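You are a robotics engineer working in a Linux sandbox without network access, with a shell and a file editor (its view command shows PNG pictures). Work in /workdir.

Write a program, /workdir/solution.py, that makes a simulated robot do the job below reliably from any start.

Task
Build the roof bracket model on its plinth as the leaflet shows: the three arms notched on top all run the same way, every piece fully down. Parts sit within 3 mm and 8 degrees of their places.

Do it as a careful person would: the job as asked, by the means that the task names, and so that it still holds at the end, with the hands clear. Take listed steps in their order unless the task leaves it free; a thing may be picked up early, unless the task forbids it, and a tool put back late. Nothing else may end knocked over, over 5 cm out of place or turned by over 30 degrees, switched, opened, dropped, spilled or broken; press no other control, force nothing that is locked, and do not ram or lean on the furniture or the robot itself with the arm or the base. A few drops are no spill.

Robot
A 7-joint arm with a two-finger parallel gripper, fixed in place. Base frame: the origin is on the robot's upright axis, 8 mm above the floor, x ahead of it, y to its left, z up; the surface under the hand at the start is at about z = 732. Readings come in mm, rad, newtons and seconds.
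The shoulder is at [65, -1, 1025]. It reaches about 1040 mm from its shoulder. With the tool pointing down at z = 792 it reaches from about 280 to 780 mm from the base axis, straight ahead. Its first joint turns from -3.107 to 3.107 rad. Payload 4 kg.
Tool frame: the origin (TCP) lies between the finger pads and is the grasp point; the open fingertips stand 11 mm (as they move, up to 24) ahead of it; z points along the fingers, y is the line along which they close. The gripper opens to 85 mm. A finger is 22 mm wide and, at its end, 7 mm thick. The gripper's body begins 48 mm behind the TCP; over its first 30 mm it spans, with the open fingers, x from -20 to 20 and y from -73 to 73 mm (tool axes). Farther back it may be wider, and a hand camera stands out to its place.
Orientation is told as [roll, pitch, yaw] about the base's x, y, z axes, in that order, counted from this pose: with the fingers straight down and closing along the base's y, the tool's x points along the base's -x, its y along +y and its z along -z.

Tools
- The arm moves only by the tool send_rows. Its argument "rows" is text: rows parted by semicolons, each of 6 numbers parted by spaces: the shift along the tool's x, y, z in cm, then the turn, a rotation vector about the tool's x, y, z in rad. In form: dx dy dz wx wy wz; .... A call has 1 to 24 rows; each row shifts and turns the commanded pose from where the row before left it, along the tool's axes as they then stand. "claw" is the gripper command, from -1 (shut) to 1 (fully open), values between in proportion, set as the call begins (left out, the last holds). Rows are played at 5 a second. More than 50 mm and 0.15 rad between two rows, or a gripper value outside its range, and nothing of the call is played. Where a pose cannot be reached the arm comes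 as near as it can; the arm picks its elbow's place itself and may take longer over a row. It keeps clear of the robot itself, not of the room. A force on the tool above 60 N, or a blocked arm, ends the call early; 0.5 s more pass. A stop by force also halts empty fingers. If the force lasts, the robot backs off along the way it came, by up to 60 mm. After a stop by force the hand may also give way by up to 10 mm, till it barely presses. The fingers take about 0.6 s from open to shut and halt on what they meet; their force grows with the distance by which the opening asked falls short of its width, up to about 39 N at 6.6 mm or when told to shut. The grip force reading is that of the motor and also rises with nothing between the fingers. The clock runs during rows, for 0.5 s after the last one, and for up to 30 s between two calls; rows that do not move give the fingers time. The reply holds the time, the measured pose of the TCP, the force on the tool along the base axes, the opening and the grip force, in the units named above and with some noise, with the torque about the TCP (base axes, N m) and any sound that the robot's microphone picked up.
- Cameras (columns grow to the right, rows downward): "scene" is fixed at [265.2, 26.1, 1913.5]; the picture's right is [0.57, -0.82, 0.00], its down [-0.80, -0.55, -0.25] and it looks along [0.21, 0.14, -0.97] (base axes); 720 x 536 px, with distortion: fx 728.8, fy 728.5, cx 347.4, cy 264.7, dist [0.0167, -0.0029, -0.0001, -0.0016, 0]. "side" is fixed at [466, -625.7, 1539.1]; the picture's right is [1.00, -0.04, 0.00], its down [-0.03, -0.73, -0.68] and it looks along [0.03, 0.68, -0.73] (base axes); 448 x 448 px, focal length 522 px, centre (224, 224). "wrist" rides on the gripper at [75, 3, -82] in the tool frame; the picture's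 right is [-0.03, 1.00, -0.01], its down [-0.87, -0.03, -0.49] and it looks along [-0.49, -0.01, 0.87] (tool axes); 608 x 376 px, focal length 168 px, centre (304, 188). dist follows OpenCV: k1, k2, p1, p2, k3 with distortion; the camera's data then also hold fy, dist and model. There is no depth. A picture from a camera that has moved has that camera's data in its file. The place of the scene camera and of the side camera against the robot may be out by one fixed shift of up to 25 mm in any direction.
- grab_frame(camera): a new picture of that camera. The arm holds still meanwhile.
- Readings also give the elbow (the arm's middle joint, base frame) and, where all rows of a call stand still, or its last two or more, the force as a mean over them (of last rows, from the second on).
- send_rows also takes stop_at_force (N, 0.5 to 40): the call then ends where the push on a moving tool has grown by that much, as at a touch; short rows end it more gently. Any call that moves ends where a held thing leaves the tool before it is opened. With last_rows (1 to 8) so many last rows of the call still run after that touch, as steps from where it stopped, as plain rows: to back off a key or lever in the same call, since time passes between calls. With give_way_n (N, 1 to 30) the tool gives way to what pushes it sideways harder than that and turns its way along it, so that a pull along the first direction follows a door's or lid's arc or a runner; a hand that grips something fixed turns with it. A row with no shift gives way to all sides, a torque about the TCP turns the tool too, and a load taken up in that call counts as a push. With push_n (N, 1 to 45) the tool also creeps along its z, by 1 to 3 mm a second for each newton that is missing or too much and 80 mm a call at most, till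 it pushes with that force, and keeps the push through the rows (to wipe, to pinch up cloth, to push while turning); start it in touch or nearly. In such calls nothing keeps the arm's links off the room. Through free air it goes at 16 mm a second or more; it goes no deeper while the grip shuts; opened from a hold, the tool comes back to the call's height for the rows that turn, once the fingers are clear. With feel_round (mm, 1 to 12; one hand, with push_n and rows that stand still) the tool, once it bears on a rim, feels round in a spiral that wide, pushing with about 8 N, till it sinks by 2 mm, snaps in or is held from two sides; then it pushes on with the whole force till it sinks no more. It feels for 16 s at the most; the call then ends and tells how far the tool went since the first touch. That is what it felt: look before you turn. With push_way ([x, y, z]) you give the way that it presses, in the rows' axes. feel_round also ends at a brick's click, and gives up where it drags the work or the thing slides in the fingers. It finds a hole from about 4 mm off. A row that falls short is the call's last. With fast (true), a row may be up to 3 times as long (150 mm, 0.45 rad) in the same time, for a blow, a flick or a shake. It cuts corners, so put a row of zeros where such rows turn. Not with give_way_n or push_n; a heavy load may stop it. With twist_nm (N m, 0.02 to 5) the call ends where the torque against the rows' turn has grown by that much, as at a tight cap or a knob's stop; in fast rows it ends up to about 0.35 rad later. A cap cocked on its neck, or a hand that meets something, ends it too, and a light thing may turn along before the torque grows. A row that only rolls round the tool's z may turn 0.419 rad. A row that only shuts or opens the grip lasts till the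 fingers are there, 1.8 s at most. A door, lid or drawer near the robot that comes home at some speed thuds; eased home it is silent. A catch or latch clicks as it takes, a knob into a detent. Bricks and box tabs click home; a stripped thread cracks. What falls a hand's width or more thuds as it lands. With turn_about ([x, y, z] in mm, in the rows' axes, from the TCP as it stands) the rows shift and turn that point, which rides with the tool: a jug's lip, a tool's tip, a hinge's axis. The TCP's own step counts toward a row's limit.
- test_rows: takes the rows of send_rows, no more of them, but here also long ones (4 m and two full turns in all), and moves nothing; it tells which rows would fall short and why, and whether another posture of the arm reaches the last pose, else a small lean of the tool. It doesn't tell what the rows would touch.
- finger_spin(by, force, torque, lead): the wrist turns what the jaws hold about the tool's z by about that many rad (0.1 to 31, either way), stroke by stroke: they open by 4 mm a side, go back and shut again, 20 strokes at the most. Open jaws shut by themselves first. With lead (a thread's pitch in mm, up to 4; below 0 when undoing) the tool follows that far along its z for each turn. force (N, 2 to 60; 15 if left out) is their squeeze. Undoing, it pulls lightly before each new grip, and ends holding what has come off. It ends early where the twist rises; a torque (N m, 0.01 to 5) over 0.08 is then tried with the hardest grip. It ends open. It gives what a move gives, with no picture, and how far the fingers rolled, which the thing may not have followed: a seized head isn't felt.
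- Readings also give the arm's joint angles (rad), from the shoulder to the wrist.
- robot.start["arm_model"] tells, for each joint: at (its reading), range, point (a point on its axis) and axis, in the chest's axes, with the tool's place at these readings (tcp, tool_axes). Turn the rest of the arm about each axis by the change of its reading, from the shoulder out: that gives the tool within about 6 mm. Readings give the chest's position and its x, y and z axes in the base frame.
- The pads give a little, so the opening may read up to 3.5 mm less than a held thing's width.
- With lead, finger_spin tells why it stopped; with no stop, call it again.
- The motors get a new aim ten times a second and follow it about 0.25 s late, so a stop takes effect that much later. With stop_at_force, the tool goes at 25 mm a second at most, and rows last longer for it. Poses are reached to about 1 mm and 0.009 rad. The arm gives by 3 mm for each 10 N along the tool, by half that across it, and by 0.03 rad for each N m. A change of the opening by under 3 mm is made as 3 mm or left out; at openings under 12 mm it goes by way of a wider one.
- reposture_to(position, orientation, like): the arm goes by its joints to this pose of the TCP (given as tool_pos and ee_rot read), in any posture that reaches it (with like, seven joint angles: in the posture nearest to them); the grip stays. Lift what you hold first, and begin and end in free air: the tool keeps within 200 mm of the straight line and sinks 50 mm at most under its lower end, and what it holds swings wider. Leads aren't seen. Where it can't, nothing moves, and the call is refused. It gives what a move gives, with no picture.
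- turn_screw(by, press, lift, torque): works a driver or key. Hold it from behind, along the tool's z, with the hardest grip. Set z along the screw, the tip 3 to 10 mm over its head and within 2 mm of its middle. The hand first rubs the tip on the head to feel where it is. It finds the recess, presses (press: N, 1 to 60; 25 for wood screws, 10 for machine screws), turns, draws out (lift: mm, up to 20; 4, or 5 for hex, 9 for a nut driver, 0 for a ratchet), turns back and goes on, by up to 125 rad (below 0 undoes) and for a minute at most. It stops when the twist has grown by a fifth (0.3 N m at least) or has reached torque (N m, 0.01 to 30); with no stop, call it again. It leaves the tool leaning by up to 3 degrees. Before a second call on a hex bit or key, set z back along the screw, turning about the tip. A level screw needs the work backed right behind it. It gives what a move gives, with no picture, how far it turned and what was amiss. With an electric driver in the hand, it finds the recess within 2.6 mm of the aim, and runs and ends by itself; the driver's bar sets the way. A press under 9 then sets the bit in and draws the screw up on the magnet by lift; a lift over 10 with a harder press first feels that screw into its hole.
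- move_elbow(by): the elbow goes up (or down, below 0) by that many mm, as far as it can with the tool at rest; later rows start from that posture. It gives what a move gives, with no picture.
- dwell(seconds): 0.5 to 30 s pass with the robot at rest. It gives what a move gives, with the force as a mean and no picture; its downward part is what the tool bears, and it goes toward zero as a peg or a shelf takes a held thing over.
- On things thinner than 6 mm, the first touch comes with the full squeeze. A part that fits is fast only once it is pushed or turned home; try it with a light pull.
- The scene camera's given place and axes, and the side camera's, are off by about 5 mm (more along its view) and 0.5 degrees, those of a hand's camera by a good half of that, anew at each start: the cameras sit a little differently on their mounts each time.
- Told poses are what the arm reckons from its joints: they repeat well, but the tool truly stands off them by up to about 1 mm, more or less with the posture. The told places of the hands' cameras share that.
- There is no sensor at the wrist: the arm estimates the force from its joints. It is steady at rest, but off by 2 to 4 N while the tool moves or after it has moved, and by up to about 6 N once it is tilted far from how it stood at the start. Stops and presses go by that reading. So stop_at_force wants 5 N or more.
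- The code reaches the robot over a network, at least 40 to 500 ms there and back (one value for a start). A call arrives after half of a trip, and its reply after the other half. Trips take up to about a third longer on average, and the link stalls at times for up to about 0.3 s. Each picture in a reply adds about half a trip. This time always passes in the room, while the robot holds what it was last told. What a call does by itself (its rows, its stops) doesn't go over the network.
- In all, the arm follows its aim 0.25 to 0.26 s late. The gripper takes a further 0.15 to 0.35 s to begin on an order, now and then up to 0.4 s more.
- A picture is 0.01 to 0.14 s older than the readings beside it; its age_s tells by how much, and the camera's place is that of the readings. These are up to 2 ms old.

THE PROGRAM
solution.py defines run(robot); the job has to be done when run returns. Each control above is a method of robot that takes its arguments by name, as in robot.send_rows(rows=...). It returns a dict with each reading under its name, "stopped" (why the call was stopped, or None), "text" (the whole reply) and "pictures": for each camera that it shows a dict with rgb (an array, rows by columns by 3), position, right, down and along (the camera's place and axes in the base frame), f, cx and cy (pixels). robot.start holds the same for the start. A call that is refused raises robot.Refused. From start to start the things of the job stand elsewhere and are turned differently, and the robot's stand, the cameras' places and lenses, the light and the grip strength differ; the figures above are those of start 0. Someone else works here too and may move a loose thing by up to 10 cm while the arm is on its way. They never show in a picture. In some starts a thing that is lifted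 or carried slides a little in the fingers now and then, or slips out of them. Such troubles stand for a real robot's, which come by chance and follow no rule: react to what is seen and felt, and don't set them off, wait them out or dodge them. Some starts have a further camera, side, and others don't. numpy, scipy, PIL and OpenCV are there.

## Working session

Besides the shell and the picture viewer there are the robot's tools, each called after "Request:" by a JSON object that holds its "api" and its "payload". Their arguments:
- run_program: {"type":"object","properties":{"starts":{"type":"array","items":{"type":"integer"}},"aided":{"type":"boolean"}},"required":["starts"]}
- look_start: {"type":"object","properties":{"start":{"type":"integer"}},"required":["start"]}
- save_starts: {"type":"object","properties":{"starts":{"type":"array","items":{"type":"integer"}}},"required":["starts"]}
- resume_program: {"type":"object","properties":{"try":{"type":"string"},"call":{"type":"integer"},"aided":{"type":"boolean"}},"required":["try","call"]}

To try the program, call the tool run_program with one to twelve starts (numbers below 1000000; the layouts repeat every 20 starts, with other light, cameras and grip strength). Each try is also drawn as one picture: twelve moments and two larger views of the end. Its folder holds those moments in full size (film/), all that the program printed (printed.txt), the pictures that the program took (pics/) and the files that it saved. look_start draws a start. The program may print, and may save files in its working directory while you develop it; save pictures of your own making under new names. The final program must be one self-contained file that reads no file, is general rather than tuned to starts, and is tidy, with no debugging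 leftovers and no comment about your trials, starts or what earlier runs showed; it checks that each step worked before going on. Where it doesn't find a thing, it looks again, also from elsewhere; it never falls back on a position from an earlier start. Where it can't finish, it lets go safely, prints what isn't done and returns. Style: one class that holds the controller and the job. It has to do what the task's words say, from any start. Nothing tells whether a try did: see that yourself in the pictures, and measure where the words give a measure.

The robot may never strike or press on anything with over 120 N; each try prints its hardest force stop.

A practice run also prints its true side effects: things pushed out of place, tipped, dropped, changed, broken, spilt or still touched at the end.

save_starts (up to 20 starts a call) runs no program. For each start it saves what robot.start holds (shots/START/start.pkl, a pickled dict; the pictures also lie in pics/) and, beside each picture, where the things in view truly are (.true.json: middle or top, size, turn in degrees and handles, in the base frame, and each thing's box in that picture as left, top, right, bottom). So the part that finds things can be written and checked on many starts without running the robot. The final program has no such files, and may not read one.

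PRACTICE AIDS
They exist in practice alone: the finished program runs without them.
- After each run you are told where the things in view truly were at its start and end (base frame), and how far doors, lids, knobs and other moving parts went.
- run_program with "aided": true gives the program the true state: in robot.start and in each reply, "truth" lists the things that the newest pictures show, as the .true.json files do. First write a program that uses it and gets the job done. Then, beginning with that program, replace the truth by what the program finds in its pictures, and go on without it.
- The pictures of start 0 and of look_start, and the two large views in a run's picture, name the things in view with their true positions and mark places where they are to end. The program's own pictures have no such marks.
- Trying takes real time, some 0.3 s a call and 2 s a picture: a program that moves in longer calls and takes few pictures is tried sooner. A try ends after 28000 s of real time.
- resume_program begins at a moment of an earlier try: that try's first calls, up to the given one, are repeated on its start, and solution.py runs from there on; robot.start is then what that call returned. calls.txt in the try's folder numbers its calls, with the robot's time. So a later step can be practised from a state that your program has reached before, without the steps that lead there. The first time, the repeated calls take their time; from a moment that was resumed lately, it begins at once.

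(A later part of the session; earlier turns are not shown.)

```bash
cd /workdir && python3 score.py 025 && wc -l p1.py p2.py && cat mk.sh && python3 - <<'E'
import ast
for f in ('p1.py','p2.py'):
    t=ast.parse(open(f).read())
    for n in t.body:
        if isinstance(n,ast.FunctionDef): print(f,n.name,n.end_lineno-n.lineno+1)
        elif isinstance(n,ast.ClassDef):
            print(f,'class',n.name)
            print('   ',', '.join(f"{m.name}({m.end_lineno-m.lineno+1})" for m in n.body if isinstance(m,ast.FunctionDef)))
E
```

```text
025_start23 t712 c516 n16 OK  xy 1.4(block) z 2.0 yaw 0.7(cap) tilt 0 top 1.4/0.2 | CATCH1  
025_start24 t770 c538 n16 OK  xy 1.1(cap) z 0.6 yaw 0.1(column) tilt 0 top 0.8/0.1 | not picked4 search4  
025_start25 t762 c537 n16 OK  xy 1.3(block) z 1.3 yaw 0.5(upper short) tilt 0 top 0.8/0.4 | not picked1 shift_piece 2  
025_start26 t1091 c596 n16 OK  xy 2.0(block) z -0.8 yaw 0.7(block) tilt 0 top 1.6/0.2 | SLID3 shift_piece 3 search1 slips1 
025_start27 t1052 c638 n16 OK  xy 1.8(block) z -0.7 yaw 0.0(upper short) tilt 0 top 1.0/0.4 | SLID5 CATCH1 not picked1 shift_piece 3 search2 slips2 
025_start28 t727 c537 n16 OK  xy 1.1(lower beam) z -0.7 yaw 0.6(block) tilt 0 top 0.3/0.2 | shift_piece 1  
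025_start29 t741 c508 n16 OK  xy 2.4(block) z 1.0 yaw 1.3(block) tilt 0 top 0.9/0.1 | shift_piece 1  
025_start30 t815 c586 n16 OK  xy 2.0(block) z 1.2 yaw 0.7(block) tilt 0 top 0.9/0.1 | not picked1 shift_piece 3  
   510 p1.py
  1447 p2.py
  1957 total
#!/bin/sh
# builds solution.py; "final" leaves out the harness
cd /workdir
if [ "$1" = final ]; then cat p1.py p2.py > solution.py; else
{ cat p1.py p2.py; echo; echo "HOOKS = r'''"; cat hooks.py $1; echo "'''"; cat dev.py; } > solution.py; fi
python3 -m py_compile solution.py
p1.py pose 5
p1.py spin 2
p1.py apply 2
p1.py offset 4
p1.py moved 5
p1.py wrap 2
p1.py yaw_of 2
p1.py tilt_of 2
p1.py heading 2
p1.py apart 3
p1.py family 2
p1.py is_bar 2
p1.py symmetry 3
p1.py box 2
p1.py squares 2
p1.py rings 3
p1.py solids_of 24
p1.py faces_of 2
p1.py outside 3
p1.py edge_samples 12
p1.py box_skin 4
p1.py shape_of 24
p1.py largest_shift 2
p1.py resting_turns 6
p1.py lowest 2
p1.py resting_pose 4
p1.py tip_ahead 3
p1.py hand_boxes 11
p1.py hand_shape 10
p1.py box_distance 2
p1.py sheet_points 4
p1.py project 3
p1.py onto_level 6
p1.py in_picture 2
p1.py sample 3
p1.py shadowed 10
p1.py fill 6
p1.py silhouette 3
p1.py hand_mask 8
p1.py contrast_of 5
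p1.py hue_and_strength 5
p1.py ramp 2
p1.py colour_maps 15
p1.py surrounded 6
p1.py match_outline 19
p1.py find_edges 44
p1.py robust_step 8
p1.py fit_pose 29
p1.py search_pose 33
p2.py class Builder
    __init__(18), shape(2), middle(2), model(3), waiting(2), next_places(3), whim(3), forget(2), lose(4), note(9), move(21), creep(6), sink(6), settle(13), set_opening(2), posture(19), to_polar(9), from_polar(4), into_reach(6), obstacles(7), planned(4), surroundings(4), clearance(19), way_through(12), route(25), travel(15), raise_elbow(5), look(9), blockers(6), sweep(16), measure_table_colour(7), measure_stone_colour(4), patches(15), find_plinth(17), find_leaflet(27), calibrate(22), outline_guesses(17), recognise(22), in_plinth(4), upright(2), measure_again(13), lower_or_upper(7), showing(7), update_table(49), evidence_for(10), find_fallen(11), look_at(18), look_round(5), survey(36), holds_on(22), grips(24), leaning_tools(15), end_cost(8), free_grips(14), seat_for(9), building_grip(6), hover(2), lifted(2), rise(5), sight_from_above(16), pick(28), still_there(4), squared(6), let_go(6), beyond_work(3), free_spots(8), lies_for(7), drop_for(6), parking(23), set_down(21), roll_over(7), shifting_grip(9), ways_to_drag(19), drag(21), shift_piece(20), plan_places(13), bearers(5), seat_pose(25), refit(5), measure_bearers(7), measure_held(50), look_past(10), line_up(24), depth(3), tool_over(7), feel_down(9), enter_blocks(7), lower_home(22), put_on(13), askew_blocks(5), pinch_into(12), square_block(6), about_column(2), twist(5), untwist(7), is_covered(6), is_seated(18), own_colour(11), inspect(11), check_model(17), follow_plinth(14), follow_twist(16), make_room(17), unseen(6), follow_hints(14), search(12), candidates(6), advance(33), build(12), withdraw(7), run(11)
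p2.py run 2
```

```bash
cd /workdir && cat p1.py
```

```text
"""Builds the roof bracket model on its plinth.

The hand camera finds every piece by fitting a model of its shape to the edges in
the pictures. Each piece is measured on the table, in the fingers and against
what it is to rest on, is lowered by touch, and is checked before the next one.
Lengths are in mm, angles in rad; a pose is a 4 x 4 matrix in the base frame.
"""
from functools import lru_cache
from itertools import product
from types import SimpleNamespace as Record

import cv2
import numpy as np
from numpy.linalg import inv, norm
from scipy.spatial import ConvexHull
from scipy.spatial.transform import Rotation

PI = np.pi
UP = np.array([0.0, 0.0, 1.0])
TABLE_GUESS = 735.0
FULL_OPEN = 85.0

# The kit at scale 1. A piece's origin is the middle of its underside; x runs along
# an arm and along a block's slot.
RED, GREEN, BLUE, ORANGE, STONE, TABLE = range(6)
COLOUR = {"plinth": STONE, "column": RED, "cap": ORANGE, "block": ORANGE,
          "lower short": BLUE, "upper short": BLUE, "lower long": GREEN,
          "upper long": GREEN, "lower beam": RED, "upper beam": RED}
HALF_LENGTH = {"short": 62.0, "long": 94.0, "beam": 124.0}
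PEG_AT = {"short": 48.0, "long": 80.0}
SEAT = {"plinth": 32.0, "column": 55.0, "cap": 20.0, "block": 13.0,
        "short": 28.0, "long": 28.0}
SINK = {"column": 10.0, "cap": 10.0, "block": 7.0, "short": 12.0, "long": 8.5, "beam": 8.5}

# The leaflet's sheet, its lean, and its drawings as shares of its width and height.
SHEET = np.array([420.0, 297.0])
SHEET_LEAN = 0.58
DRAWINGS = [(u, v) for u in (.12, .31, .5, .69, .88) for v in (.44, .72)] + [
    (.12, .15), (.405, .15), (.79, .15)]
BLANKS = [(u, v) for u in (.215, .405, .595, .785) for v in (.4, .68)] + [
    (u, v) for u in (.26, .55, .65, .93) for v in (.08, .18)]


# ---------------------------------------------------------------- poses

def pose(shift=(0, 0, 0), turn=(0, 0, 0)):
    matrix = np.eye(4)
    matrix[:3, :3] = cv2.Rodrigues(np.array(turn, float))[0]
    matrix[:3, 3] = shift
    return matrix


def spin(angle):
    return pose(turn=(0, 0, angle))


def apply(matrix, points):
    return np.asarray(points) @ matrix[:3, :3].T + matrix[:3, 3]


def offset(start, end):
    """The shift and the turn, along the base axes, from one pose to another."""
    turn = Rotation.from_matrix(end[:3, :3] @ start[:3, :3].T).as_rotvec()
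    return np.r_[end[:3, 3] - start[:3, 3], turn]


def moved(matrix, shift=(0, 0, 0), turn=(0, 0, 0)):
    """The pose shifted along the base axes and turned about its own origin."""
    result = pose(turn=turn) @ matrix
    result[:3, 3] = matrix[:3, 3] + shift
    return result


def wrap(angle, period=2 * PI):
    return (angle + period / 2) % period - period / 2


def yaw_of(matrix):
    return np.arctan2(matrix[1, 0], matrix[0, 0])


def tilt_of(matrix):
    return np.arccos(np.clip(matrix[2, 2], -1, 1))


def heading(angle):
    return np.array([np.cos(angle), np.sin(angle), 0.0])


def apart(a, b):
    """The level distance between two poses."""
    return norm(a[:2, 3] - b[:2, 3])


# ---------------------------------------------------------------- shapes

def family(kind):
    return kind.split()[-1]


def is_bar(kind):
    return family(kind) in HALF_LENGTH


def symmetry(kind):
    """The smallest turn about its upright axis that leaves a piece looking the same."""
    return PI if kind == "block" or is_bar(kind) else PI / 2


def box(xs, ys, zs):
    return np.array(list(product(xs, ys, zs)), float)


def squares(*levels):
    return np.vstack([box((-half, half), (-half, half), [z]) for half, z in levels])


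def rings(*levels, sides=32, x=0):
    return np.array([radius * heading(2 * PI * i / sides) + (x, 0, z)
                     for radius, z in levels for i in range(sides)])


def solids_of(kind):
    """A piece as convex solids, each given by its corners."""
    if kind == "plinth":
        return [squares((70, 0), (70, 22.7)), rings((34.1, 22.7), (34.1, 31.8)),
                squares((6.9, 31.8), (6.9, 41))]
    if kind == "column":
        return [rings((22, 0), (22, 42), (21, 48), (19.5, 54.9)),
                squares((6.9, 54.9), (6.9, 64))]
    if kind == "cap":
        return [squares((20, 0), (22.3, 6.5)), squares((22.3, 6.5), (27, 13), (27, 19.9))] + [
            box((10.7 * a, 26.8 * a), (10.7 * b, 26.8 * b), (19.9, 31.7))
            for a, b in product((-1, 1), repeat=2)]
    if kind == "block":
        return [squares((11.5, 0), (12.7, 4.5)), squares((12.7, 4.5), (16, 8.5), (16, 13))] + [
            box((-15.7, 15.7), (10.7 * a, 15.8 * a), (13, 21.5)) for a in (-1, 1)]
    half, sides, top = HALF_LENGTH[family(kind)], (-9.85, 9.85), 27.7
    curve = [(0, 17), (2.5, 10.5), (8, 4.8), (16, 1.7), (26, 0)]
    outline = [(10.9, 0), (10.9, top), (half, top)] + [(half - x, z) for x, z in curve]
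    solids = [np.array([(a * x, y, z) for x, z in outline for y in sides]) for a in (-1, 1)]
    solids.append(box((-10.9, 10.9), sides, (0, 13.5) if "lower" in kind else (14.3, top)))
    if family(kind) in PEG_AT:
        solids += [rings((3, top), (3, 33.8), (1.7, 35), sides=12, x=a * PEG_AT[family(kind)])
                   for a in (-1, 1)]
    return solids


def faces_of(solid):
    return np.unique(ConvexHull(solid).equations.round(6), axis=0)


def outside(faces, points):
    """How far each point lies outside a convex solid; below 0 within it."""
    return (points @ faces[:, :3].T + faces[:, 3]).max(1)


def edge_samples(solid):
    """Rows of point, step along the edge, and the normals of the two faces that meet there."""
    hull, rows = ConvexHull(solid), []
    for face, corner in product(range(len(hull.simplices)), range(3)):
        other = hull.neighbors[face, corner]
        first, second = hull.equations[face, :3], hull.equations[other, :3]
        if other > face and first @ second < 0.9999:
            a, b = solid[np.delete(hull.simplices[face], corner)]
            count = max(1, round(norm(b - a) / 1.5))
            step = (b - a) / count
            rows += [(a + (i + 0.5) * step, step, first, second) for i in range(count)]
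    return np.array(rows)


def box_skin(low, high, spacing):
    """Points that cover the surface of a box."""
    grid = box(*(np.linspace(a, b, int((b - a) / spacing) + 2) for a, b in zip(low, high)))
    return grid[(np.isclose(grid, low) | np.isclose(grid, high)).any(1)]


@lru_cache(maxsize=64)
def shape_of(kind, scale):
    """A piece's solids, bounds and edges, without the seams where its solids join."""
    solids = [solid * scale for solid in solids_of(kind)]
    faces = [faces_of(solid) for solid in solids]
    edges = []
    for own, solid in zip(faces, solids):
        rows = edge_samples(solid)
        out = rows[:, 2] + rows[:, 3]
        out /= norm(out, axis=1, keepdims=True)
        side = np.cross(rows[:, 1] / norm(rows[:, 1], axis=1, keepdims=True), out)
        free = np.ones(len(rows), bool)
        for angle, other in product(np.linspace(-2, 2, 6), faces):
            if other is not own:
                probe = rows[:, 0] + 0.3 * (np.cos(angle) * out + np.sin(angle) * side)
                free &= outside(other, probe) > 0
        edges.append(np.concatenate([rows, out[:, None]], axis=1)[free])
    corners, edges = np.vstack(solids), np.vstack(edges)
    low, high = corners.min(0), corners.max(0)
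    skin = np.vstack([box_skin(part.min(0), part.max(0), 7)
                      for part in (solids if kind == "plinth" else [corners])])
    grid = box(*(np.arange(a + 2, b, 3) for a, b in zip(low, high)))
    core = grid[np.min([outside(own, grid) for own in faces], axis=0) < -1]
    return Record(solids=solids, faces=faces, edges=edges, skin=skin, core=core, corners=corners,
                  low=low, high=high, middle=(low + high) / 2, radius=norm(high - low) / 2)


def largest_shift(shape, start, end):
    return norm(apply(start, shape.corners) - apply(end, shape.corners), axis=1).max()


def resting_turns(kind):
    """The ways in which a piece can lie on the table, upright first."""
    rolls = {"column": [PI / 2], "cap": [1.08, PI / 2, PI], "block": [1.08, PI / 2, PI],
             "short": [PI / 2], "long": [PI / 2], "beam": [PI / 2, PI]}[family(kind)]
    pitches = [1.08, PI / 2] if kind == "block" else []
    return [(0, 0, 0)] + [(a, 0, 0) for a in rolls] + [(0, a, 0) for a in pitches]


def lowest(shape, where):
    return (shape.corners @ where[2, :3]).min() + where[2, 3]


def resting_pose(shape, turn, yaw, spot):
    """The pose of a piece that lies so turned with its middle over a spot of the table."""
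    matrix = spin(yaw) @ pose(turn=turn)
    return moved(matrix, spot - np.r_[apply(matrix, shape.middle)[:2], lowest(shape, matrix)])


def tip_ahead(width):
    """How far the fingertips stand ahead of the TCP at an opening."""
    return np.sqrt(57.15 ** 2 - (width / 2 - 4.9) ** 2) - 32.4


def hand_boxes(width, margin=0.0):
    """The hand as (low, high) corners in the tool frame; all but the fingers get the margin."""
    tip, half = tip_ahead(width), width / 2
    fingers = [((-11, half, tip - 8), (11, half + 8.5, tip)),
               ((-11, half, tip - 40), (11, half + 14, tip - 8))]
    links = [((-20, half - 3, -78), (20, min(half + 38, 73), tip - 42))]
    body = [((-38, -66, -100), (38, 66, -50)), ((-42, -42, -350), (42, 42, -100)),
            ((-85, -52, -205), (0, 52, -150)), ((45, -27, -120), (104, 27, -68))]
    grow = np.array([[-margin], [margin]])
    side = np.concatenate([fingers, links + grow])
    return np.concatenate([side, np.sort(side * (1, -1, 1), axis=1), body + grow])


@lru_cache(maxsize=90)
def hand_shape(width):
    """A closer model of the hand: what hides things from its camera, and its outer corners."""
    tip, half = tip_ahead(width), width / 2
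    boxes = [box(*zip(low, high)) for low, high in hand_boxes(width, margin=5)]
    link = np.vstack([box((-21, 21), (half, half + 30), [tip - 41]),
                      box((-21, 21), (6, 69), (-68, -90))])
    palm = np.vstack([box((-11, 11), (-38, 38), [-48]), box((-39, 39), (-39, 39), (-67, -100))])
    solids = boxes[:2] + boxes[3:5] + [link, link * (1, -1, 1), palm]
    return Record(faces=[faces_of(solid) - (0, 0, 0, 0.7) for solid in solids],
                  corners=np.vstack(solids + boxes[7:]))


def box_distance(points, low, high):
    return norm(np.maximum(np.maximum(low - points, points - high), 0), axis=1).min(initial=99)


def sheet_points(shares):
    """Points of the leaflet, from the middle of its foot; x leads away from the reader."""
    across, up = ((np.array(shares) - (0.5, 0)) * SHEET).T
    return np.c_[up * np.sin(SHEET_LEAN), -across, up * np.cos(SHEET_LEAN)]


# ---------------------------------------------------------------- pictures

def project(view, points):
    local = apply(inv(view.camera), points)
    return view.focal * local[..., :2] / np.maximum(local[..., 2:], 5) + view.centre


def onto_level(view, pixels, height):
    """Where the rays of pixels meet a level plane."""
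    flat = (np.asarray(pixels) - view.centre) / view.focal
    rays = flat @ view.camera[:3, :2].T + view.camera[:3, 2]
    eye = view.camera[:3, 3]
    return eye + rays * (height - eye[2]) / np.minimum(rays[..., 2:], -0.05)


def in_picture(view, pixels, border=3):
    return ((pixels > border) & (pixels < np.array(view.rgb.shape[1::-1]) - 1 - border)).all(-1)


def sample(image, pixels, method=cv2.INTER_LINEAR):
    """The image's values at a two-dimensional array of pixels; zero outside."""
    return cv2.remap(image, np.clip(pixels, -9, 9999).astype(np.float32), None, method)


def shadowed(solids_faces, points, eye):
    """Which points one of the convex solids hides from the eye."""
    hidden = np.zeros(len(points), bool)
    for faces in solids_faces:
        near, far = points @ faces[:, :3].T + faces[:, 3], faces[:, :3] @ eye + faces[:, 3]
        cut = near / (near - far + 1e-12)
        enter = np.where(near > 0, np.where(far < 0, cut, 2), 0).max(1)
        leave = np.where((near <= 0) & (far > 0), cut, 1).min(1)
        hidden |= enter < leave
    return hidden


def fill(size, outlines):
    mask = np.zeros(size, np.uint8)
    for outline in outlines:
        corners = np.round(np.clip(outline, -5000, 5000) * 8).astype(np.int32)
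        cv2.fillConvexPoly(mask, cv2.convexHull(corners), 1, shift=3)
    return mask


def silhouette(view, solids, where, grow=0):
    mask = fill(view.rgb.shape[:2], [project(view, apply(where, solid)) for solid in solids])
    return cv2.dilate(mask, np.ones((2 * grow + 1,) * 2, np.uint8)) > 0


def hand_mask(view):
    rows, columns = view.rgb.shape[:2]
    grid = np.stack(np.meshgrid(np.arange(1.5, columns, 4), np.arange(1.5, rows, 4)), -1)
    flat = (grid.reshape(-1, 2) - view.centre) / view.focal
    mount = inv(view.tool) @ view.camera
    far = apply(mount, 300 * np.c_[flat, np.ones(len(flat))])
    mask = shadowed(hand_shape(round(view.width)).faces, far, mount[:3, 3])
    return cv2.resize(mask.reshape(grid.shape[:2]).astype(np.float32), (columns, rows)) > 0.3


def contrast_of(rgb):
    """The picture at a standard exposure, with colour counting for more than shade."""
    grey = rgb.mean(2, keepdims=True)
    image = (rgb - 0.6 * grey) * 190 / max(np.percentile(grey, 75), 90)
    return cv2.GaussianBlur(image.astype(np.float32), (0, 0), 0.6)


def hue_and_strength(image):
    red, green, blue = np.moveaxis(image, 2, 0)
    warm, yellow = red - (green + blue) / 2, 0.866 * (green - blue)
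    hue = (np.degrees(np.arctan2(yellow, warm)) + 70) % 360 - 70
    return hue, np.hypot(warm, yellow) / (image.max(2) + 0.05)


def ramp(values, none, full):
    return np.clip((values - none) / (full - none), 0, 1)


def colour_maps(view, tones):
    """How much each pixel has of each colour.

    Colours are judged against the tones of the table and the stone, so that a cast drops out.
    """
    image = cv2.GaussianBlur(view.rgb.astype(np.float32), (0, 0), 0.8) / tones.table
    hue, strength = hue_and_strength(image)
    cool_hue, cool_strength = hue_and_strength(image / tones.stone)
    border = np.clip(42 * strength, 17, 28)
    return np.array([(hue < border + 2) * ramp(strength, 0.06, 0.24),
                     (abs(hue - 147) < 52) * ramp(strength, 0.06, 0.2),
                     (abs(cool_hue - 235) < 40) * ramp(cool_strength, 0.08, 0.24),
                     (abs(hue - border - 23) < 25) * ramp(strength, 0.14, 0.26),
                     (abs(hue - 225) < 55) * (strength > 0.045) * ramp(image[..., 0], 1.1, 0.6),
                     (strength < 0.13) & (image.max(2) > 0.35)], np.float32)


def surrounded(mask, background, share):
    """Those patches of a mask that have such a share of background round them."""
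    count, labels = cv2.connectedComponents(mask.astype(np.uint8))
    rim = cv2.dilate(labels.astype(np.float32), np.ones((9, 9)))[~mask].astype(int)
    enough = np.bincount(rim, background[~mask], count) > share * np.bincount(rim, minlength=count)
    return mask & enough[labels]


def match_outline(view, evidence, shape, guesses, reach):
    """Slides each guessed pose over the table to where it covers the most evidence."""
    cell, eye = max(1.0, shape.radius / 45), view.camera[:3, 3]
    middle = apply(guesses[0], shape.middle)
    half, slack = int(1.5 * shape.radius / cell), int(reach / cell)
    steps = np.arange(-half - slack, half + slack + 1) * cell
    level = middle + np.stack(np.meshgrid(steps, steps, [0]), -1)[:, :, 0]
    ground = sample(evidence, project(view, level))
    results = []
    for guess in guesses:
        rays = [apply(guess, solid) - eye for solid in shape.solids]
        flat = [eye + ray * (middle[2] - eye[2]) / ray[:, 2:] - middle for ray in rays]
        template = fill((2 * half + 1,) * 2, [points[:, :2] / cell + half for points in flat])
        scores = cv2.matchTemplate(ground, template.astype(np.float32), cv2.TM_CCORR)
        _, score, _, spot = cv2.minMaxLoc(scores)
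        shift = np.r_[(np.array(spot) - slack) * cell, 0]
        results.append(Record(pose=moved(guess, shift), fill=score / template.sum(),
                              cover=score * (cell / (eye[2] - middle[2])) ** 2))
    return results


def find_edges(view, shape, where, blockers, reach):
    """Pairs the visible edges of a piece with the picture's edges within reach (pixels).

    Gives the points, their misses in pixels, the slopes of those misses per mm of
    shift, a weight for each and how well the picture bears each out (0 to 1).
    """
    eye = view.camera[:3, 3]
    points, steps, first, second, out = shape.edges.transpose(1, 0, 2)
    sight = apply(inv(where), eye) - points
    facing = ((sight * first).sum(1) > 0).astype(int) + ((sight * second).sum(1) > 0)
    keep = np.flatnonzero((facing == 1) | ((facing == 2) & ((first * second).sum(1) < 0.6)))
    keep = keep[in_picture(view, project(view, apply(where, points[keep])), reach + 3)]
    hand = (hand_shape(round(view.width)).faces, view.tool)
    for faces, place in [(shape.faces, where), hand] + blockers:
        back = inv(place)
        lifted = apply(back @ where, points[keep] + 0.1 * out[keep])
        keep = keep[~shadowed(faces, lifted, apply(back, eye))]
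    if len(keep) < 8:
        return None
    spots = apply(where, points[keep])
    pixels = project(view, spots)
    along = project(view, apply(where, points[keep] + steps[keep])) - pixels
    length = norm(along, axis=1) + 1e-9
    along /= length[:, None]
    across = along[:, ::-1] * (1, -1)

    taps = np.arange(-reach - 1, reach + 1.1, 0.5)
    lines = pixels[:, None] + taps[:, None] * across[:, None]
    profile = sum(sample(view.contrast, lines + side * along[:, None], cv2.INTER_CUBIC)
                  for side in (-0.8, 0, 0.8)) / 3
    change = norm(profile[:, 2:] - profile[:, :-2], axis=2)
    before, here, after, taps = change[:, :-2], change[:, 1:-1], change[:, 2:], taps[2:-2]
    peaks = here * ((here >= before) & (here > after))
    best = np.arange(len(keep)), (peaks * np.exp(-(taps / reach) ** 2)).argmax(1)
    fine = (before - after)[best] / np.minimum((before - 2 * here + after)[best], -1e-6)
    miss = taps[best[1]] + 0.25 * np.clip(fine, -1, 1)
    clear = np.clip(peaks[best] / 6, 0, 1) ** 2

    local = apply(inv(view.camera), spots)
    slopes = np.c_[across, -(across * local[:, :2]).sum(1) / local[:, 2]]
    slopes = (slopes * view.focal / local[:, 2:]) @ view.camera[:3, :3].T
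    share = np.minimum(length / 2, 1) * np.where(facing[keep] == 1, 1, 0.4)
    return Record(spots=spots, miss=miss, slopes=slopes, weight=share * clear, share=share,
                  support=clear * np.exp(-(miss / 0.9) ** 2))


def robust_step(slopes, miss, weight, spread, drift, reach):
    """A least-squares step that ignores outliers and holds drift to about spread."""
    slopes, step = slopes * spread, np.zeros(len(spread))
    for _ in range(6):
        trust = weight / (1 + ((miss - slopes @ step) / (0.35 * reach)) ** 2) ** 2
        step = np.linalg.solve((slopes.T * trust) @ slopes + np.eye(len(spread)),
                               (slopes.T * trust) @ miss - drift / spread)
    return step * spread


def fit_pose(sights, shape, guess, spread, reaches=(4, 3, 2, 1.5, 1.5), trust=(1, 1, 1),
             pivot=None):
    """Refines a pose on (view, blockers) pairs.

    spread tells how far it may shift along each axis and turn about its middle or a pivot,
    trust how much the edges that face along each axis count. The result holds the share of
    the edges that the pictures bear out, in which an arm's few crosswise edges count for
    more, and a score to compare guesses.
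    """
    centre = pose(shape.middle if pivot is None else apply(inv(guess), pivot))
    start = now = guess @ centre
    for reach in reaches:
        found = [find_edges(view, shape, now @ inv(centre), blockers, reach)
                 for view, blockers in sights]
        found = [edges for edges in found if edges]
        if not found:
            return Record(pose=guess, support=0.0, score=0.0, seen=0.0)
        edges = Record(**{name: np.concatenate([vars(each)[name] for each in found])
                          for name in vars(found[0])})
        facing = edges.slopes / norm(edges.slopes, axis=1, keepdims=True)
        slopes = np.c_[edges.slopes, np.cross(edges.spots - now[:3, 3], edges.slopes)]
        step = robust_step(slopes, edges.miss, edges.weight * (facing ** 2 @ trust),
                           np.array(spread), offset(start, now), reach)
        now = moved(now, step[:3], step[3:])
    seen, crosswise = edges.share.sum(), edges.share * (facing @ now[:3, 0]) ** 2
    support = (0.65 * edges.share @ edges.support / seen
               + 0.35 * (crosswise @ edges.support + 0.8) / (crosswise.sum() + 2))
    return Record(pose=now @ inv(centre), support=support, seen=seen,
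                  score=(edges.share + crosswise) @ (edges.support - 0.35))


def search_pose(sights, evidence, shape, guess, spread):
    """Finds a piece that may be anywhere within spread of a guess, turned in any way.

    Scattered poses climb towards the evidence of the views; their edges then decide.
    """
    random, spread = np.random.default_rng(0), np.array(spread, float)
    centre = guess @ pose(shape.middle)
    points = 0.96 * (random.choice(shape.edges[:, 0], 120) - shape.middle)

    def rate(states, blur):
        turns = Rotation.from_rotvec(states[:, 3:]).as_matrix() @ centre[:3, :3]
        clouds = points @ turns.transpose(0, 2, 1) + centre[:3, 3] + states[:, None, :3]
        total = 0
        for (view, _), image in zip(sights, evidence):
            pixels = project(view, clouds)
            u, v = (pixels - pixels.mean(1, keepdims=True)).T
            extent = abs((u * u).mean(0) * (v * v).mean(0) - (u * v).mean(0) ** 2) ** 0.25
            total += extent * sample(cv2.GaussianBlur(image, (0, 0), blur), pixels).mean(1)
        return total

    states = random.uniform(-1, 1, (12000, 6)) * spread
    states = states[np.argsort(-rate(states, 5))[:48]]
    stride = np.minimum(spread / 2, (12, 12, 12, 0.3, 0.3, 0.3))
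    for size in 0.85 ** np.arange(16):
        trials = states + size * stride * random.normal(size=(40, *states.shape))
        trials = np.concatenate([[states], np.clip(trials[1:], -spread, spread)])
        best = rate(trials.reshape(-1, 6), 0.7 + 3 * size).reshape(40, -1).argmax(0)
        states = trials[best, np.arange(len(states))]
    starts = [moved(centre, state[:3], state[3:]) @ pose(-shape.middle) for state in states]
    fits = [fit_pose(sights, shape, start, stride, (4, 3, 2)) for start in starts]
    fits = [fit_pose(sights, shape, fit.pose, stride)
            for fit in sorted(fits, key=lambda fit: -fit.score)[:8]]
    return max(fits, key=lambda fit: fit.score)
```

```bash
cd /workdir && sed -n 1,500p p2.py
```

```text
# ---------------------------------------------------------------- the job

class Builder:
    """Holds the arm's controller, what is known of the table, and the building steps."""

    TOOL_ZERO = np.diag([-1.0, 1, -1, 1])
    TOOL_DOWN = np.diag([1.0, -1, -1, 1])
    WRIST_REACH = (258.0, 716.0)
    SURVEY_HEIGHT = 300.0
    SWEEPS = ((530, 1), (600, -1), (430, 1))
    CLOSE_RANGE = 235.0
    ROLL_OVER = 1.02
    FEEL_SHIFTS = ((0, 0), (0.8, 0), (-0.8, 0), (0.4, 0.8), (-0.4, -0.8), (1.6, 0), (-1.6, 0),
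                   (-0.7, 0.8), (0.7, -0.8))

    def __init__(self, robot):
        self.robot = robot
        start = robot.start
        model = start["arm_model"]
        joints = np.array(model["point"] + [model["tcp"]]) + start["chest position"]
        self.shoulder = np.r_[joints[0, :2], joints[1, 2]]
        self.links = norm(np.diff(joints[[1, 3, 5, 7]], axis=0), axis=1)
        self.held = None
        self.note(start)
        self.aim, self.lags = self.tool, []
        self.mount = self.half_view = None
        self.camera_fix = np.eye(4)
        self.table, self.scale, self.tones = TABLE_GUESS, 1.0, Record(table=1.0, stone=1.0)
        self.plinth = self.leaflet = self.work_area = None
        self.loose, self.places, self.hints = [], [], []
        self.shaken, self.misses, self.fallen, self.top_step = False, 0, "", 0
        self.twist_play = 0.022
        self.random = np.random.default_rng(0)

    def shape(self, kind):
        return shape_of(kind, round(self.scale, 4))

    def middle(self, piece):
        return apply(piece.pose, self.shape(piece.kind).middle)

    def model(self):
        """The plinth and the pieces that stand on it."""
        return [piece for piece in [self.plinth] + [place.piece for place in self.places] if piece]

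    def waiting(self):
        return [place for place in self.places if not place.piece]

    def next_places(self):
        waiting = self.waiting()
        return [place for place in waiting if place.step == waiting[0].step]

    def whim(self):
        """A random cost that varies the choices once attempts have failed."""
        return self.random.uniform(0, np.clip(self.misses - 1, 0, 4))

    def forget(self, piece):
        self.loose = [other for other in self.loose if other is not piece]

    def lose(self, kind, spot):
        """Notes that a piece fell near a spot and may now lie in any way."""
        self.fallen = kind
        self.hints.append(spot)

    # ------------------------------------------------------------ moving

    def note(self, reply):
        self.tool = pose(reply["tool_pos"], Rotation.from_euler("xyz", reply["ee_rot"]).as_rotvec())
        self.tool = self.aim = self.tool @ self.TOOL_ZERO
        self.width, self.joints = reply["grip_width"], np.array(reply["joint angles"])
        self.push = reply["wrist_force"][2]
        if self.held and (self.width < self.held.width - 4 or "left the tool" in reply["text"]):
            kind, self.held = self.held.kind, None
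            self.lose(kind, np.r_[self.tool[:2, 3], self.table])
            raise RuntimeError(f"the {kind} slipped out of the fingers")

    def move(self, *goals, step=45.0, rest=0, **options):
        """Moves straight through the poses. False if the robot stopped on the way."""
        rows, now = [], self.aim
        for goal in goals:
            change = offset(now, goal)
            count = int(max(norm(change[:3]) / step, norm(change[3:]) / 0.14)) + 1
            for _ in range(count):
                rows.append(np.r_[change[:3] @ now[:3, :3] / 10, change[3:] @ now[:3, :3]] / count)
                now = moved(now, change[:3] / count, change[3:] / count)
        rows += [np.zeros(6)] * rest
        lags, self.lags = self.lags if step <= 6 else [], []
        for first in range(0, len(rows), 24):
            text = ";".join(" ".join(f"{x:.5f}" for x in row) for row in rows[first:first + 24])
            reply = self.robot.send_rows(rows=text, **options)
            self.note(reply)
            if reply["stopped"]:
                return False
            if "out of reach" in reply["text"]:
                raise RuntimeError("the arm fell short of a pose")
        self.aim, self.lags = now, lags + [offset(self.tool, now)]
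        return True

    def creep(self, goal, force=7, longest_step=6):
        """Moves gently to a pose, making up for the arm's mean error in its last short moves."""
        lag = np.sum(self.lags + [np.zeros(6)], axis=0) / (len(self.lags) + 0.25)
        goal = moved(goal, np.clip(lag[:3], -4, 4), lag[5] * UP)
        step = np.clip(norm(offset(self.aim, goal)[:3]) / 5, 1, longest_step)
        return self.move(goal, step=step, stop_at_force=force)

    def sink(self, goal, force):
        """Creeps down to a pose. False if something held the tool up."""
        if self.creep(goal, force, 1) and self.tool[2, 3] < goal[2, 3] + 1.3:
            return True
        self.lags = []
        return False

    def settle(self, goal, lever=0):
        """Comes down to a pose, anew from another side while the joints' friction leaves it off.

        The error counts as it is at a lever's length to either side of the TCP.
        """
        for attempt, tolerance in enumerate((0.35, 0.4, 0.45, 0.55)):
            if not self.creep(goal):
                return False
            error = offset(goal, self.tool)
            if norm(error[:2]) + lever * abs(error[5]) < tolerance + lever / 200:
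                return True
            self.creep(moved(goal, 2 * UP if lever else 4 * UP + 2 * heading(2.4 * attempt)))
        return self.creep(goal)

    def set_opening(self, width):
        self.move(self.aim, claw=float(np.clip(2 * width / FULL_OPEN - 1, -1, 1)))

    def posture(self, tool):
        """Joint angles, elbow and wrist for a pose with the elbow up; None near a limit."""
        upper, fore, hand = self.links
        wrist = apply(tool, (0, 0, -hand))
        line = wrist - self.shoulder
        if not self.WRIST_REACH[0] - 3 < norm(line) < self.WRIST_REACH[1] + 3:
            return None
        bearing = np.arctan2(line[1], line[0])
        bend = np.arccos((line @ line - upper ** 2 - fore ** 2) / (2 * upper * fore))
        lean = np.arccos(line[2] / norm(line)) - np.arctan2(fore * np.sin(bend),
                                                            upper + fore * np.cos(bend))
        rest = pose(turn=(0, -lean - bend, 0)) @ spin(-bearing) @ tool
        twist, nod = np.arctan2(rest[1, 2], rest[0, 2]), tilt_of(rest)
        roll = wrap(PI - np.arctan2(rest[2, 1], -rest[2, 0]))
        if abs(twist) > 1.5 or not 0.12 < nod < 1.95 or abs(roll) > 2.7:
            return None
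        elbow = self.shoulder + upper * (np.sin(lean) * heading(bearing) + np.cos(lean) * UP)
        return Record(joints=[bearing, lean, 0.0, bend, -twist, nod, roll], elbow=elbow,
                      wrist=wrist, strain=(roll / 2.7) ** 4 + twist ** 2 / 3 + ramp(bend, 2.1, 2.4))

    def to_polar(self, tool):
        """Bearing, radius, height, roll and two leans of a pose, as seen from the shoulder."""
        line = tool[:3, 3] - self.shoulder
        bearing = np.arctan2(line[1], line[0])
        local = spin(-bearing) @ tool @ self.TOOL_DOWN
        axis = np.cross(UP, local[:3, 2])
        lean = axis * tilt_of(local) / max(norm(axis), 1e-9)
        roll = yaw_of(pose(turn=-lean) @ local)
        return np.array([bearing, norm(line[:2]), tool[2, 3], roll, lean[0], lean[1]])

    def from_polar(self, bearing, radius, height, roll, *lean):
        spot = np.r_[self.shoulder[:2], height] + radius * heading(bearing)
        return (pose(spot, bearing * UP) @ pose(turn=(*lean, 0) if lean else (0, 0, 0))
                @ spin(roll) @ self.TOOL_DOWN)

    def into_reach(self, tool):
        """The pose, drawn in or pushed out level so that the wrist can be there."""
        line = apply(tool, (0, 0, -self.links[2])) - self.shoulder
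        limits = np.sqrt(np.maximum(np.square(self.WRIST_REACH) - line[2] ** 2, 240 ** 2))
        level = norm(line[:2])
        return moved(tool, np.r_[line[:2], 0] * (np.clip(level, *limits) / level - 1))

    def obstacles(self, pieces):
        """Points on the given pieces and on the leaflet."""
        clouds = [apply(piece.pose, self.shape(piece.kind).skin) for piece in pieces]
        if self.leaflet is not None:
            shares = list(product(np.linspace(-0.03, 1.03, 36), np.linspace(0, 1.04, 26)))
            clouds.append(apply(self.leaflet, sheet_points(shares)))
        return np.vstack(clouds + [np.zeros((1, 3))])

    def planned(self, step):
        """The pieces of the model up to a step, as the leaflet has them."""
        return [Record(kind=place.kind, pose=self.plinth.pose @ place.pose, place=place)
                for place in self.places if place.step <= step]

    def surroundings(self, but=None):
        """What to keep clear of; a missing piece may lie anywhere on the model."""
        pieces = [piece for piece in self.model() + self.loose if piece is not but]
        return self.obstacles(pieces + (self.planned(self.top_step + 2) if self.unseen() else []))

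    def clearance(self, tool, width, points, held=None):
        """Room between the arm and the points or the table; below 0 if it can't be there."""
        arm = self.posture(tool)
        if arm is None:
            return -1.0
        forearm = arm.elbow - arm.wrist
        high = points[points[:, 2] > arm.wrist[2] - 100] - arm.wrist
        nearest = np.clip(high @ forearm / (forearm @ forearm), 0, 1)[:, None] * forearm
        room = norm(high - nearest, axis=1).min(initial=200) - 72
        bodies = [(tool, hand_shape(round(width)), hand_boxes(width, margin=5))]
        if held:
            shape = self.shape(held.kind)
            bodies.append((tool @ held.grip, shape, [(shape.low, shape.high)]))
        for frame, shape, boxes in bodies:
            local = apply(inv(frame), points)
            local = local[(abs(local[:, 0]) < 165) & (abs(local[:, 1]) < 110)]
            room = min(room, lowest(shape, frame) - self.table,
                       *(box_distance(local, low, high) for low, high in boxes))
        return room

    def way_through(self, stops, height):
        """Poses round the base through four stops, rising to a height between the middle two."""
        corners = [self.to_polar(stops[i]) for i in (0, 1, 1, 2, 2, 3)]
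        for corner in corners[2:4]:
            corner[2] = max(corner[2], height)
        for a, b in zip(corners, corners[1:]):
            change = b - a
            length = norm(change[:3] * (max(a[1], b[1]), 1, 1))
            turn = abs(change[0] + change[3]) + norm(change[4:])
            count = int(np.ceil(max(length / 30, turn / 0.13)))
            for i in range(count):
                yield self.into_reach(self.from_polar(*(a + change * (i + 1) / count)))

    def route(self, start, goal, width, held, points):
        """The lowest way that keeps clear of the points, if need be out from under the model.

        It may be as tight as its ends are only where it is nearly straight over them.
        """
        ends = [(end, max(1, self.clearance(self.into_reach(end), width, points, held)))
                for end in (start, goal)]
        centre, best, most = self.plinth.pose if self.plinth else start, None, 0
        for reaches in sorted(product((0, 70, 140), repeat=2), key=sum):
            outs = [moved(end, reach * heading(np.arctan2(*offset(centre, end)[1::-1])))
                    for end, reach in zip((start, goal), reaches)]
            for height in np.arange(min(start[2, 3], goal[2, 3]), self.table + 450, 30):
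                way, ease = [], 1
                for tool in self.way_through([start, *outs, goal], height):
                    way.append(tool)
                    wanted = min(15, *(room + 0.3 * norm(offset(end, tool) * (1, 1, 0, 99, 99, 99))
                                       for end, room in ends))
                    ease = min(ease, self.clearance(tool, width, points, held) / wanted)
                    if ease <= most:
                        break
                else:
                    best, most = way[:-1] + [goal], ease
                    if ease > 0.85:
                        return best
        return best

    def travel(self, goal):
        """Takes the hand to a pose by a clear way, if need be first up from where it is."""
        hand, points = (self.width, self.held), self.surroundings()
        legs = [self.route(self.aim, goal, *hand, points)]
        if not all(legs):
            above = self.into_reach(moved(self.aim, max(0, self.table + 300 - self.aim[2, 3]) * UP))
            legs = [self.route(self.aim, above, *hand, self.obstacles(self.model() + self.loose)),
                    self.route(above, goal, *hand, points)]
        if not all(legs):
            raise RuntimeError("there is no clear way for the hand")
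        if not self.move(*sum(legs, []), rest=1):
            raise RuntimeError("the hand was stopped on its way")
        if abs(self.joints[2]) > 0.55 and not self.held:
            self.raise_elbow()
            self.move(goal, rest=1)

    def raise_elbow(self):
        try:
            self.note(self.robot.move_elbow(by=150))
        except self.robot.Refused:
            pass

    # ------------------------------------------------------------ looking

    def look(self):
        picture = self.robot.grab_frame(camera="wrist")["pictures"]["wrist"]
        axes = Rotation.from_matrix(np.c_[picture["right"], picture["down"], picture["along"]])
        told = pose(picture["position"], axes.as_rotvec())
        if self.mount is None:
            self.mount, self.half_view = inv(self.tool) @ told, picture["cy"] / picture["f"]
        return Record(rgb=picture["rgb"], contrast=contrast_of(picture["rgb"]), focal=picture["f"],
                      centre=np.array([picture["cx"], picture["cy"]]) - 0.5, told=told,
                      camera=told @ self.camera_fix, tool=told @ inv(self.mount), width=self.width)

    def blockers(self, view, but=None):
        """The solids of the model and of the held piece, which may hide edges."""
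        pairs = [(piece.kind, piece.pose) for piece in self.model() if piece is not but]
        if self.held and self.held is not but:
            pairs.append((self.held.kind, view.tool @ self.held.grip))
        return [(self.shape(kind).faces, where) for kind, where in pairs]

    def sweep(self, radius, side):
        """Pictures from high up along an arc over the work, taken as they are asked for."""
        scene = self.robot.start["pictures"]["scene"]
        drop = (self.table - scene["position"][2]) / scene["along"][2]
        line = scene["position"] + drop * scene["along"] - self.shoulder
        bearings = np.arctan2(line[1], line[0]) + np.linspace(-1.05, 1.05, 8)
        if self.to_polar(self.aim)[0] > bearings.mean():
            bearings = bearings[::-1]
        height = self.table + self.SURVEY_HEIGHT
        if self.plinth is None:
            unwind = np.clip(self.joints[6], -1.6, 1.6) - self.joints[6]
            self.move(moved(self.aim, max(0, height - self.aim[2, 3]) * UP, unwind * UP))
        self.set_opening(14)
        for bearing in bearings:
            self.travel(self.from_polar(bearing, radius, height, side * PI / 2))
            yield self.look()

    def measure_table_colour(self, view):
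        steps = np.linspace(-150, 150, 30)
        below = np.stack(np.meshgrid(steps, steps, [0]), -1)[:, :, 0]
        pixels = sample(view.rgb, project(view, below + np.r_[view.tool[:2, 3], self.table]))
        pixels = pixels.reshape(-1, 3).astype(np.float32)
        order = np.argsort(pixels.sum(1))
        self.tones.table = np.median(pixels[order[len(order) // 2:]], axis=0)

    def measure_stone_colour(self, view):
        region = silhouette(view, self.shape("plinth").solids, self.plinth.pose) & ~hand_mask(view)
        tone = np.median(view.rgb[region] / self.tones.table, axis=0)
        self.tones.stone = tone / tone.mean()

    def patches(self, view, mask, least, most):
        """The middles of a mask's patches that lie near the table and have such an area."""
        count, labels, stats, _ = cv2.connectedComponentsWithStats(mask.astype(np.uint8))
        eye, found = view.camera[:3, 3], []
        for index in range(1, count):
            if stats[index, cv2.CC_STAT_AREA] < 30:
                continue
            spots = onto_level(view, np.argwhere(labels == index)[:, ::-1], self.table + 18)
            depth, height = (spots - eye) @ view.camera[:3, 2], eye[2] - self.table - 18
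            areas = depth ** 3 / (height * view.focal ** 2)
            spot = np.average(spots, axis=0, weights=areas)
            if (least < areas.sum() < most and norm(spot[:2] - eye[:2]) < 1.3 * height
                    and 170 < norm(spot[:2] - self.shoulder[:2]) < 960):
                found.append((areas.sum(), np.r_[spot[:2], self.table]))
        return [spot for _, spot in sorted(found, key=lambda pair: -pair[0])]

    def find_plinth(self, views, scales):
        """The best fit of the plinth in any of the views, with its scale and view, or None."""
        fits = []
        for view, level in product(views, (0.2, 0.55)):
            hand = hand_mask(view)
            stone = cv2.blur(colour_maps(view, self.tones)[STONE] * ~hand, (3, 3)) > level
            core = cv2.blur(stone.astype(np.float32), (21, 21)) > 0.8
            evidence = np.where(hand, 0, 2.0 * stone - 1).astype(np.float32)
            for spot, scale in product(self.patches(view, core, 3000, 32000), scales):
                shape = shape_of("plinth", scale)
                guesses = [pose(spot, yaw * UP) for yaw in np.arange(0, PI / 2, 0.08)]
                matches = match_outline(view, evidence, shape, guesses, 35)
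                guess = max(matches, key=lambda match: match.cover).pose
                fit = fit_pose([(view, [])], shape, guess, (8, 8, 4, 1e-4, 1e-4, 0.1))
                if fit.support > 0.48 and fit.seen > 60:
                    fits.append(Record(**vars(fit), scale=scale, view=view))
        return max(fits, key=lambda fit: fit.score, default=None)

    def find_leaflet(self, views):
        """Places the leaflet where its drawings show as ink and its blanks as paper."""
        inks = []
        for view in views:
            grey = cv2.GaussianBlur(view.rgb.min(2).astype(np.float32), (0, 0), 1)
            paper = cv2.morphologyEx(grey, cv2.MORPH_CLOSE, np.ones((41, 41)))
            ink = np.clip(4 * (paper - grey) / (paper + 20) - 0.4, 0, 1) * ~hand_mask(view)
            inks.append(cv2.GaussianBlur(ink, (0, 0), 4))
        marks = sheet_points(DRAWINGS + BLANKS)

        def best_of(spots, yaws):
            results = []
            for yaw in yaws:
                points = spots[:, None] + apply(spin(yaw), marks)
                ink = np.sqrt(0.05 + sum(sample(image, project(view, points))
                                         for view, image in zip(views, inks)))
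                scores = ink[:, :len(DRAWINGS)].mean(1) - ink[:, len(DRAWINGS):].mean(1)
                results.append((scores.max(), yaw, spots[scores.argmax()]))
            return max(results, key=lambda result: result[0])

        bearing = self.to_polar(self.plinth.pose @ self.TOOL_DOWN)[0]
        behind = pose(np.r_[self.plinth.pose[:2, 3], self.table], bearing * UP)
        area = apply(behind, box(np.arange(0, 480, 12), np.arange(-380, 380, 12), [0]))
        _, yaw, spot = best_of(area, bearing + np.arange(-0.9, 0.9, 0.06))
        near = box(np.arange(-14, 15, 2), np.arange(-14, 15, 2), [0])
        score, yaw, spot = best_of(spot + near, yaw + np.arange(-0.07, 0.075, 0.01))
        return pose(spot, yaw * UP) if score > 0.15 else None

    def calibrate(self, views, reaches):
        """Fits the plinth's place and size and the camera's seat on the hand to all views."""
        spread = np.array([20, 20, 15, 0.2, 0.06, 3, 3, 5, 0.005, 0.005, 0.005])
        for reach in reaches:
            rows, origin = [], self.plinth.pose[:3, 3]
            for view in views:
                edges = find_edges(view, self.shape("plinth"), self.plinth.pose, [], reach)
                if edges:
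                    arms, slopes = edges.spots - origin, edges.slopes @ view.camera[:3, :3]
                    rows.append(np.c_[edges.slopes, np.cross(arms, edges.slopes)[:, 2],
                                      (arms * edges.slopes).sum(1), -slopes,
                                      np.cross(slopes, apply(inv(view.camera), edges.spots)),
                                      edges.miss, edges.weight])
            rows = np.vstack(rows)
            drift = np.r_[np.zeros(5), offset(np.eye(4), self.camera_fix)]
            step = robust_step(rows[:, :11], rows[:, 11], rows[:, 12], spread, drift, reach)
            self.plinth.pose = moved(self.plinth.pose, step[:3], step[3] * UP)
            self.scale *= 1 + step[4]
            self.camera_fix = self.camera_fix @ pose(step[5:8], step[8:])
            for view in views:
                view.camera = view.told @ self.camera_fix
        self.table = self.plinth.pose[2, 3]

    def outline_guesses(self, view, evidence, kind, spot, turns):
        """The likeliest poses that cover a spot, for a piece that lies turned in one of these ways."""
        shape, guesses = self.shape(kind), []
        for turn in turns:
            period = symmetry(kind) if norm(turn) in (0, PI) else 2 * PI
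            count = int(period / min(0.27, 8 / shape.radius)) + 1
            poses = [resting_pose(shape, turn, period * i / count, spot) for i in range(count)]
            matches = match_outline(view, evidence, shape, poses, 10 + shape.radius / 2)
            covers = np.array([match.cover for match in matches])
            peaks = (covers >= np.roll(covers, 1)) & (covers >= np.roll(covers, -1))
            peaks |= kind == "column" and not any(turn)
            for match in [matches[i] for i in np.argsort(-covers) if peaks[i]][:9]:
                near = apply(inv(match.pose), [spot + 10 * UP])
                if match.fill > 0.2 and box_distance(near, shape.low, shape.high) < 25:
                    guesses.append(Record(**vars(match), kind=kind, tipped=any(turn)))
        most = max([guess.cover for guess in guesses], default=0)
        return [guess for guess in guesses if guess.cover > (0.8 if guess.tipped else 0.6) * most]

    def recognise(self, view, colours, hidden, colour, spot, fallen):
        """The piece of that colour that best explains the picture near a spot, or None.

        An overturned beam looks like its partner, so only one that fell may be overturned.
        """
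        evidence = (np.maximum(2 * colours[colour], 0.7 * colours[:STONE].max(0)) - 1) * ~hidden
        sights, pieces = [(view, self.blockers(view))], []
        distance = norm(spot - view.camera[:3, 3])
        for kind in dict.fromkeys(place.kind for place in self.waiting()):
            turns = resting_turns(kind)[:None if distance < self.CLOSE_RANGE else 1]
            if "beam" in kind and kind != fallen:
                turns = [] if "beam" in fallen else turns[:2]
            if COLOUR[kind] != colour:
                continue
            for guess in self.outline_guesses(view, evidence, kind, spot, turns):
                fit = fit_pose(sights, self.shape(kind), guess.pose,
                               (5, 5, 0.3, 0.002, 0.002, 0.3), (3, 2, 1.5, 1.5))
                if fit.support > 0.55 and not self.in_plinth(kind, fit.pose):
                    pieces.append(Record(**vars(guess) | vars(fit), view=view, range=distance))
        most = max([piece.cover for piece in pieces], default=1)
        return max(pieces, default=None,
                   key=lambda piece: piece.support + 0.5 * piece.cover / most - 0.04 * piece.tipped)

    def in_plinth(self, kind, where):
        """Whether a piece so posed would stick in the plinth, so that the pose can't be true."""
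        core = apply(inv(self.plinth.pose) @ where, self.shape(kind).core)
        return (outside(self.shape("plinth").faces[0], core) < -4).any()

    def upright(self, piece):
        return tilt_of(piece.pose) < 0.1 and piece.pose[2, 3] < self.table + 4

    def measure_again(self, view, colours, hidden, piece):
        """A loose piece as a closer picture shows it, or None."""
        spot = np.r_[self.middle(piece)[:2], self.table]
        fit = fit_pose([(view, self.blockers(view))], self.shape(piece.kind), piece.pose,
                       (3, 3, 0.3, 0.002, 0.002, 0.1))
        same = Record(**vars(fit), kind=piece.kind, view=view,
                      range=min(piece.range, norm(spot - view.camera[:3, 3])))
        if piece.range:
            fallen = self.fallen if piece.kind == self.fallen else ""
            fresh = self.recognise(view, colours, hidden, COLOUR[piece.kind], spot, fallen)
            if fresh and fresh.support > same.support + 0.03:
                return fresh
        return same if same.support > 0.55 else None

    def lower_or_upper(self, view, piece):
        """An upright arm's kind, told by whether the picture shows a notch in its top."""
        scores = {place.kind: fit_pose([(view, self.blockers(view))], self.shape(place.kind),
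                                       piece.pose, (1, 1, 0.1, 1e-3, 1e-3, 0.01), (1.5, 1.5)).score
                  for place in self.waiting() if family(place.kind) == family(piece.kind)}
        return max(scores, key=lambda kind: scores[kind] + 3 * (kind == piece.kind),
                   default=piece.kind)

    def showing(self, view, colours, hidden, piece):
        """The share of a piece that is in view, and the share of that which has its colour."""
        shape = self.shape(piece.kind)
        pixels = project(view, apply(piece.pose, shape.middle + 0.9 * (shape.skin - shape.middle)))
        share = sample((~hidden).astype(np.float32), pixels[None]).mean()
        region = silhouette(view, shape.solids, piece.pose) & ~hidden
        return share, colours[COLOUR[piece.kind]][region].sum() / max(region.sum(), 1)

    def update_table(self, view):
        """Brings the list of loose pieces up to date with a picture."""
        colours, hidden = colour_maps(view, self.tones), hand_mask(view)
        for piece in self.model()[1:]:
            if self.showing(view, colours, hidden, piece)[0] > 0:
                hidden |= silhouette(view, self.shape(piece.kind).solids, piece.pose, 2)
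        for shares in DRAWINGS:
            corners = sheet_points(shares + box((-0.1, 0.1), (-0.12, 0.17), [0])[:, :2])
            if apply(inv(view.camera) @ self.leaflet, corners)[:, 2].min() > 10:
                hidden |= silhouette(view, [corners], self.leaflet)
        explained = hidden.copy()

        def keep(piece):
            if piece.view is view and is_bar(piece.kind) and self.upright(piece):
                piece.kind = self.lower_or_upper(view, piece)
            self.loose.append(piece)
```

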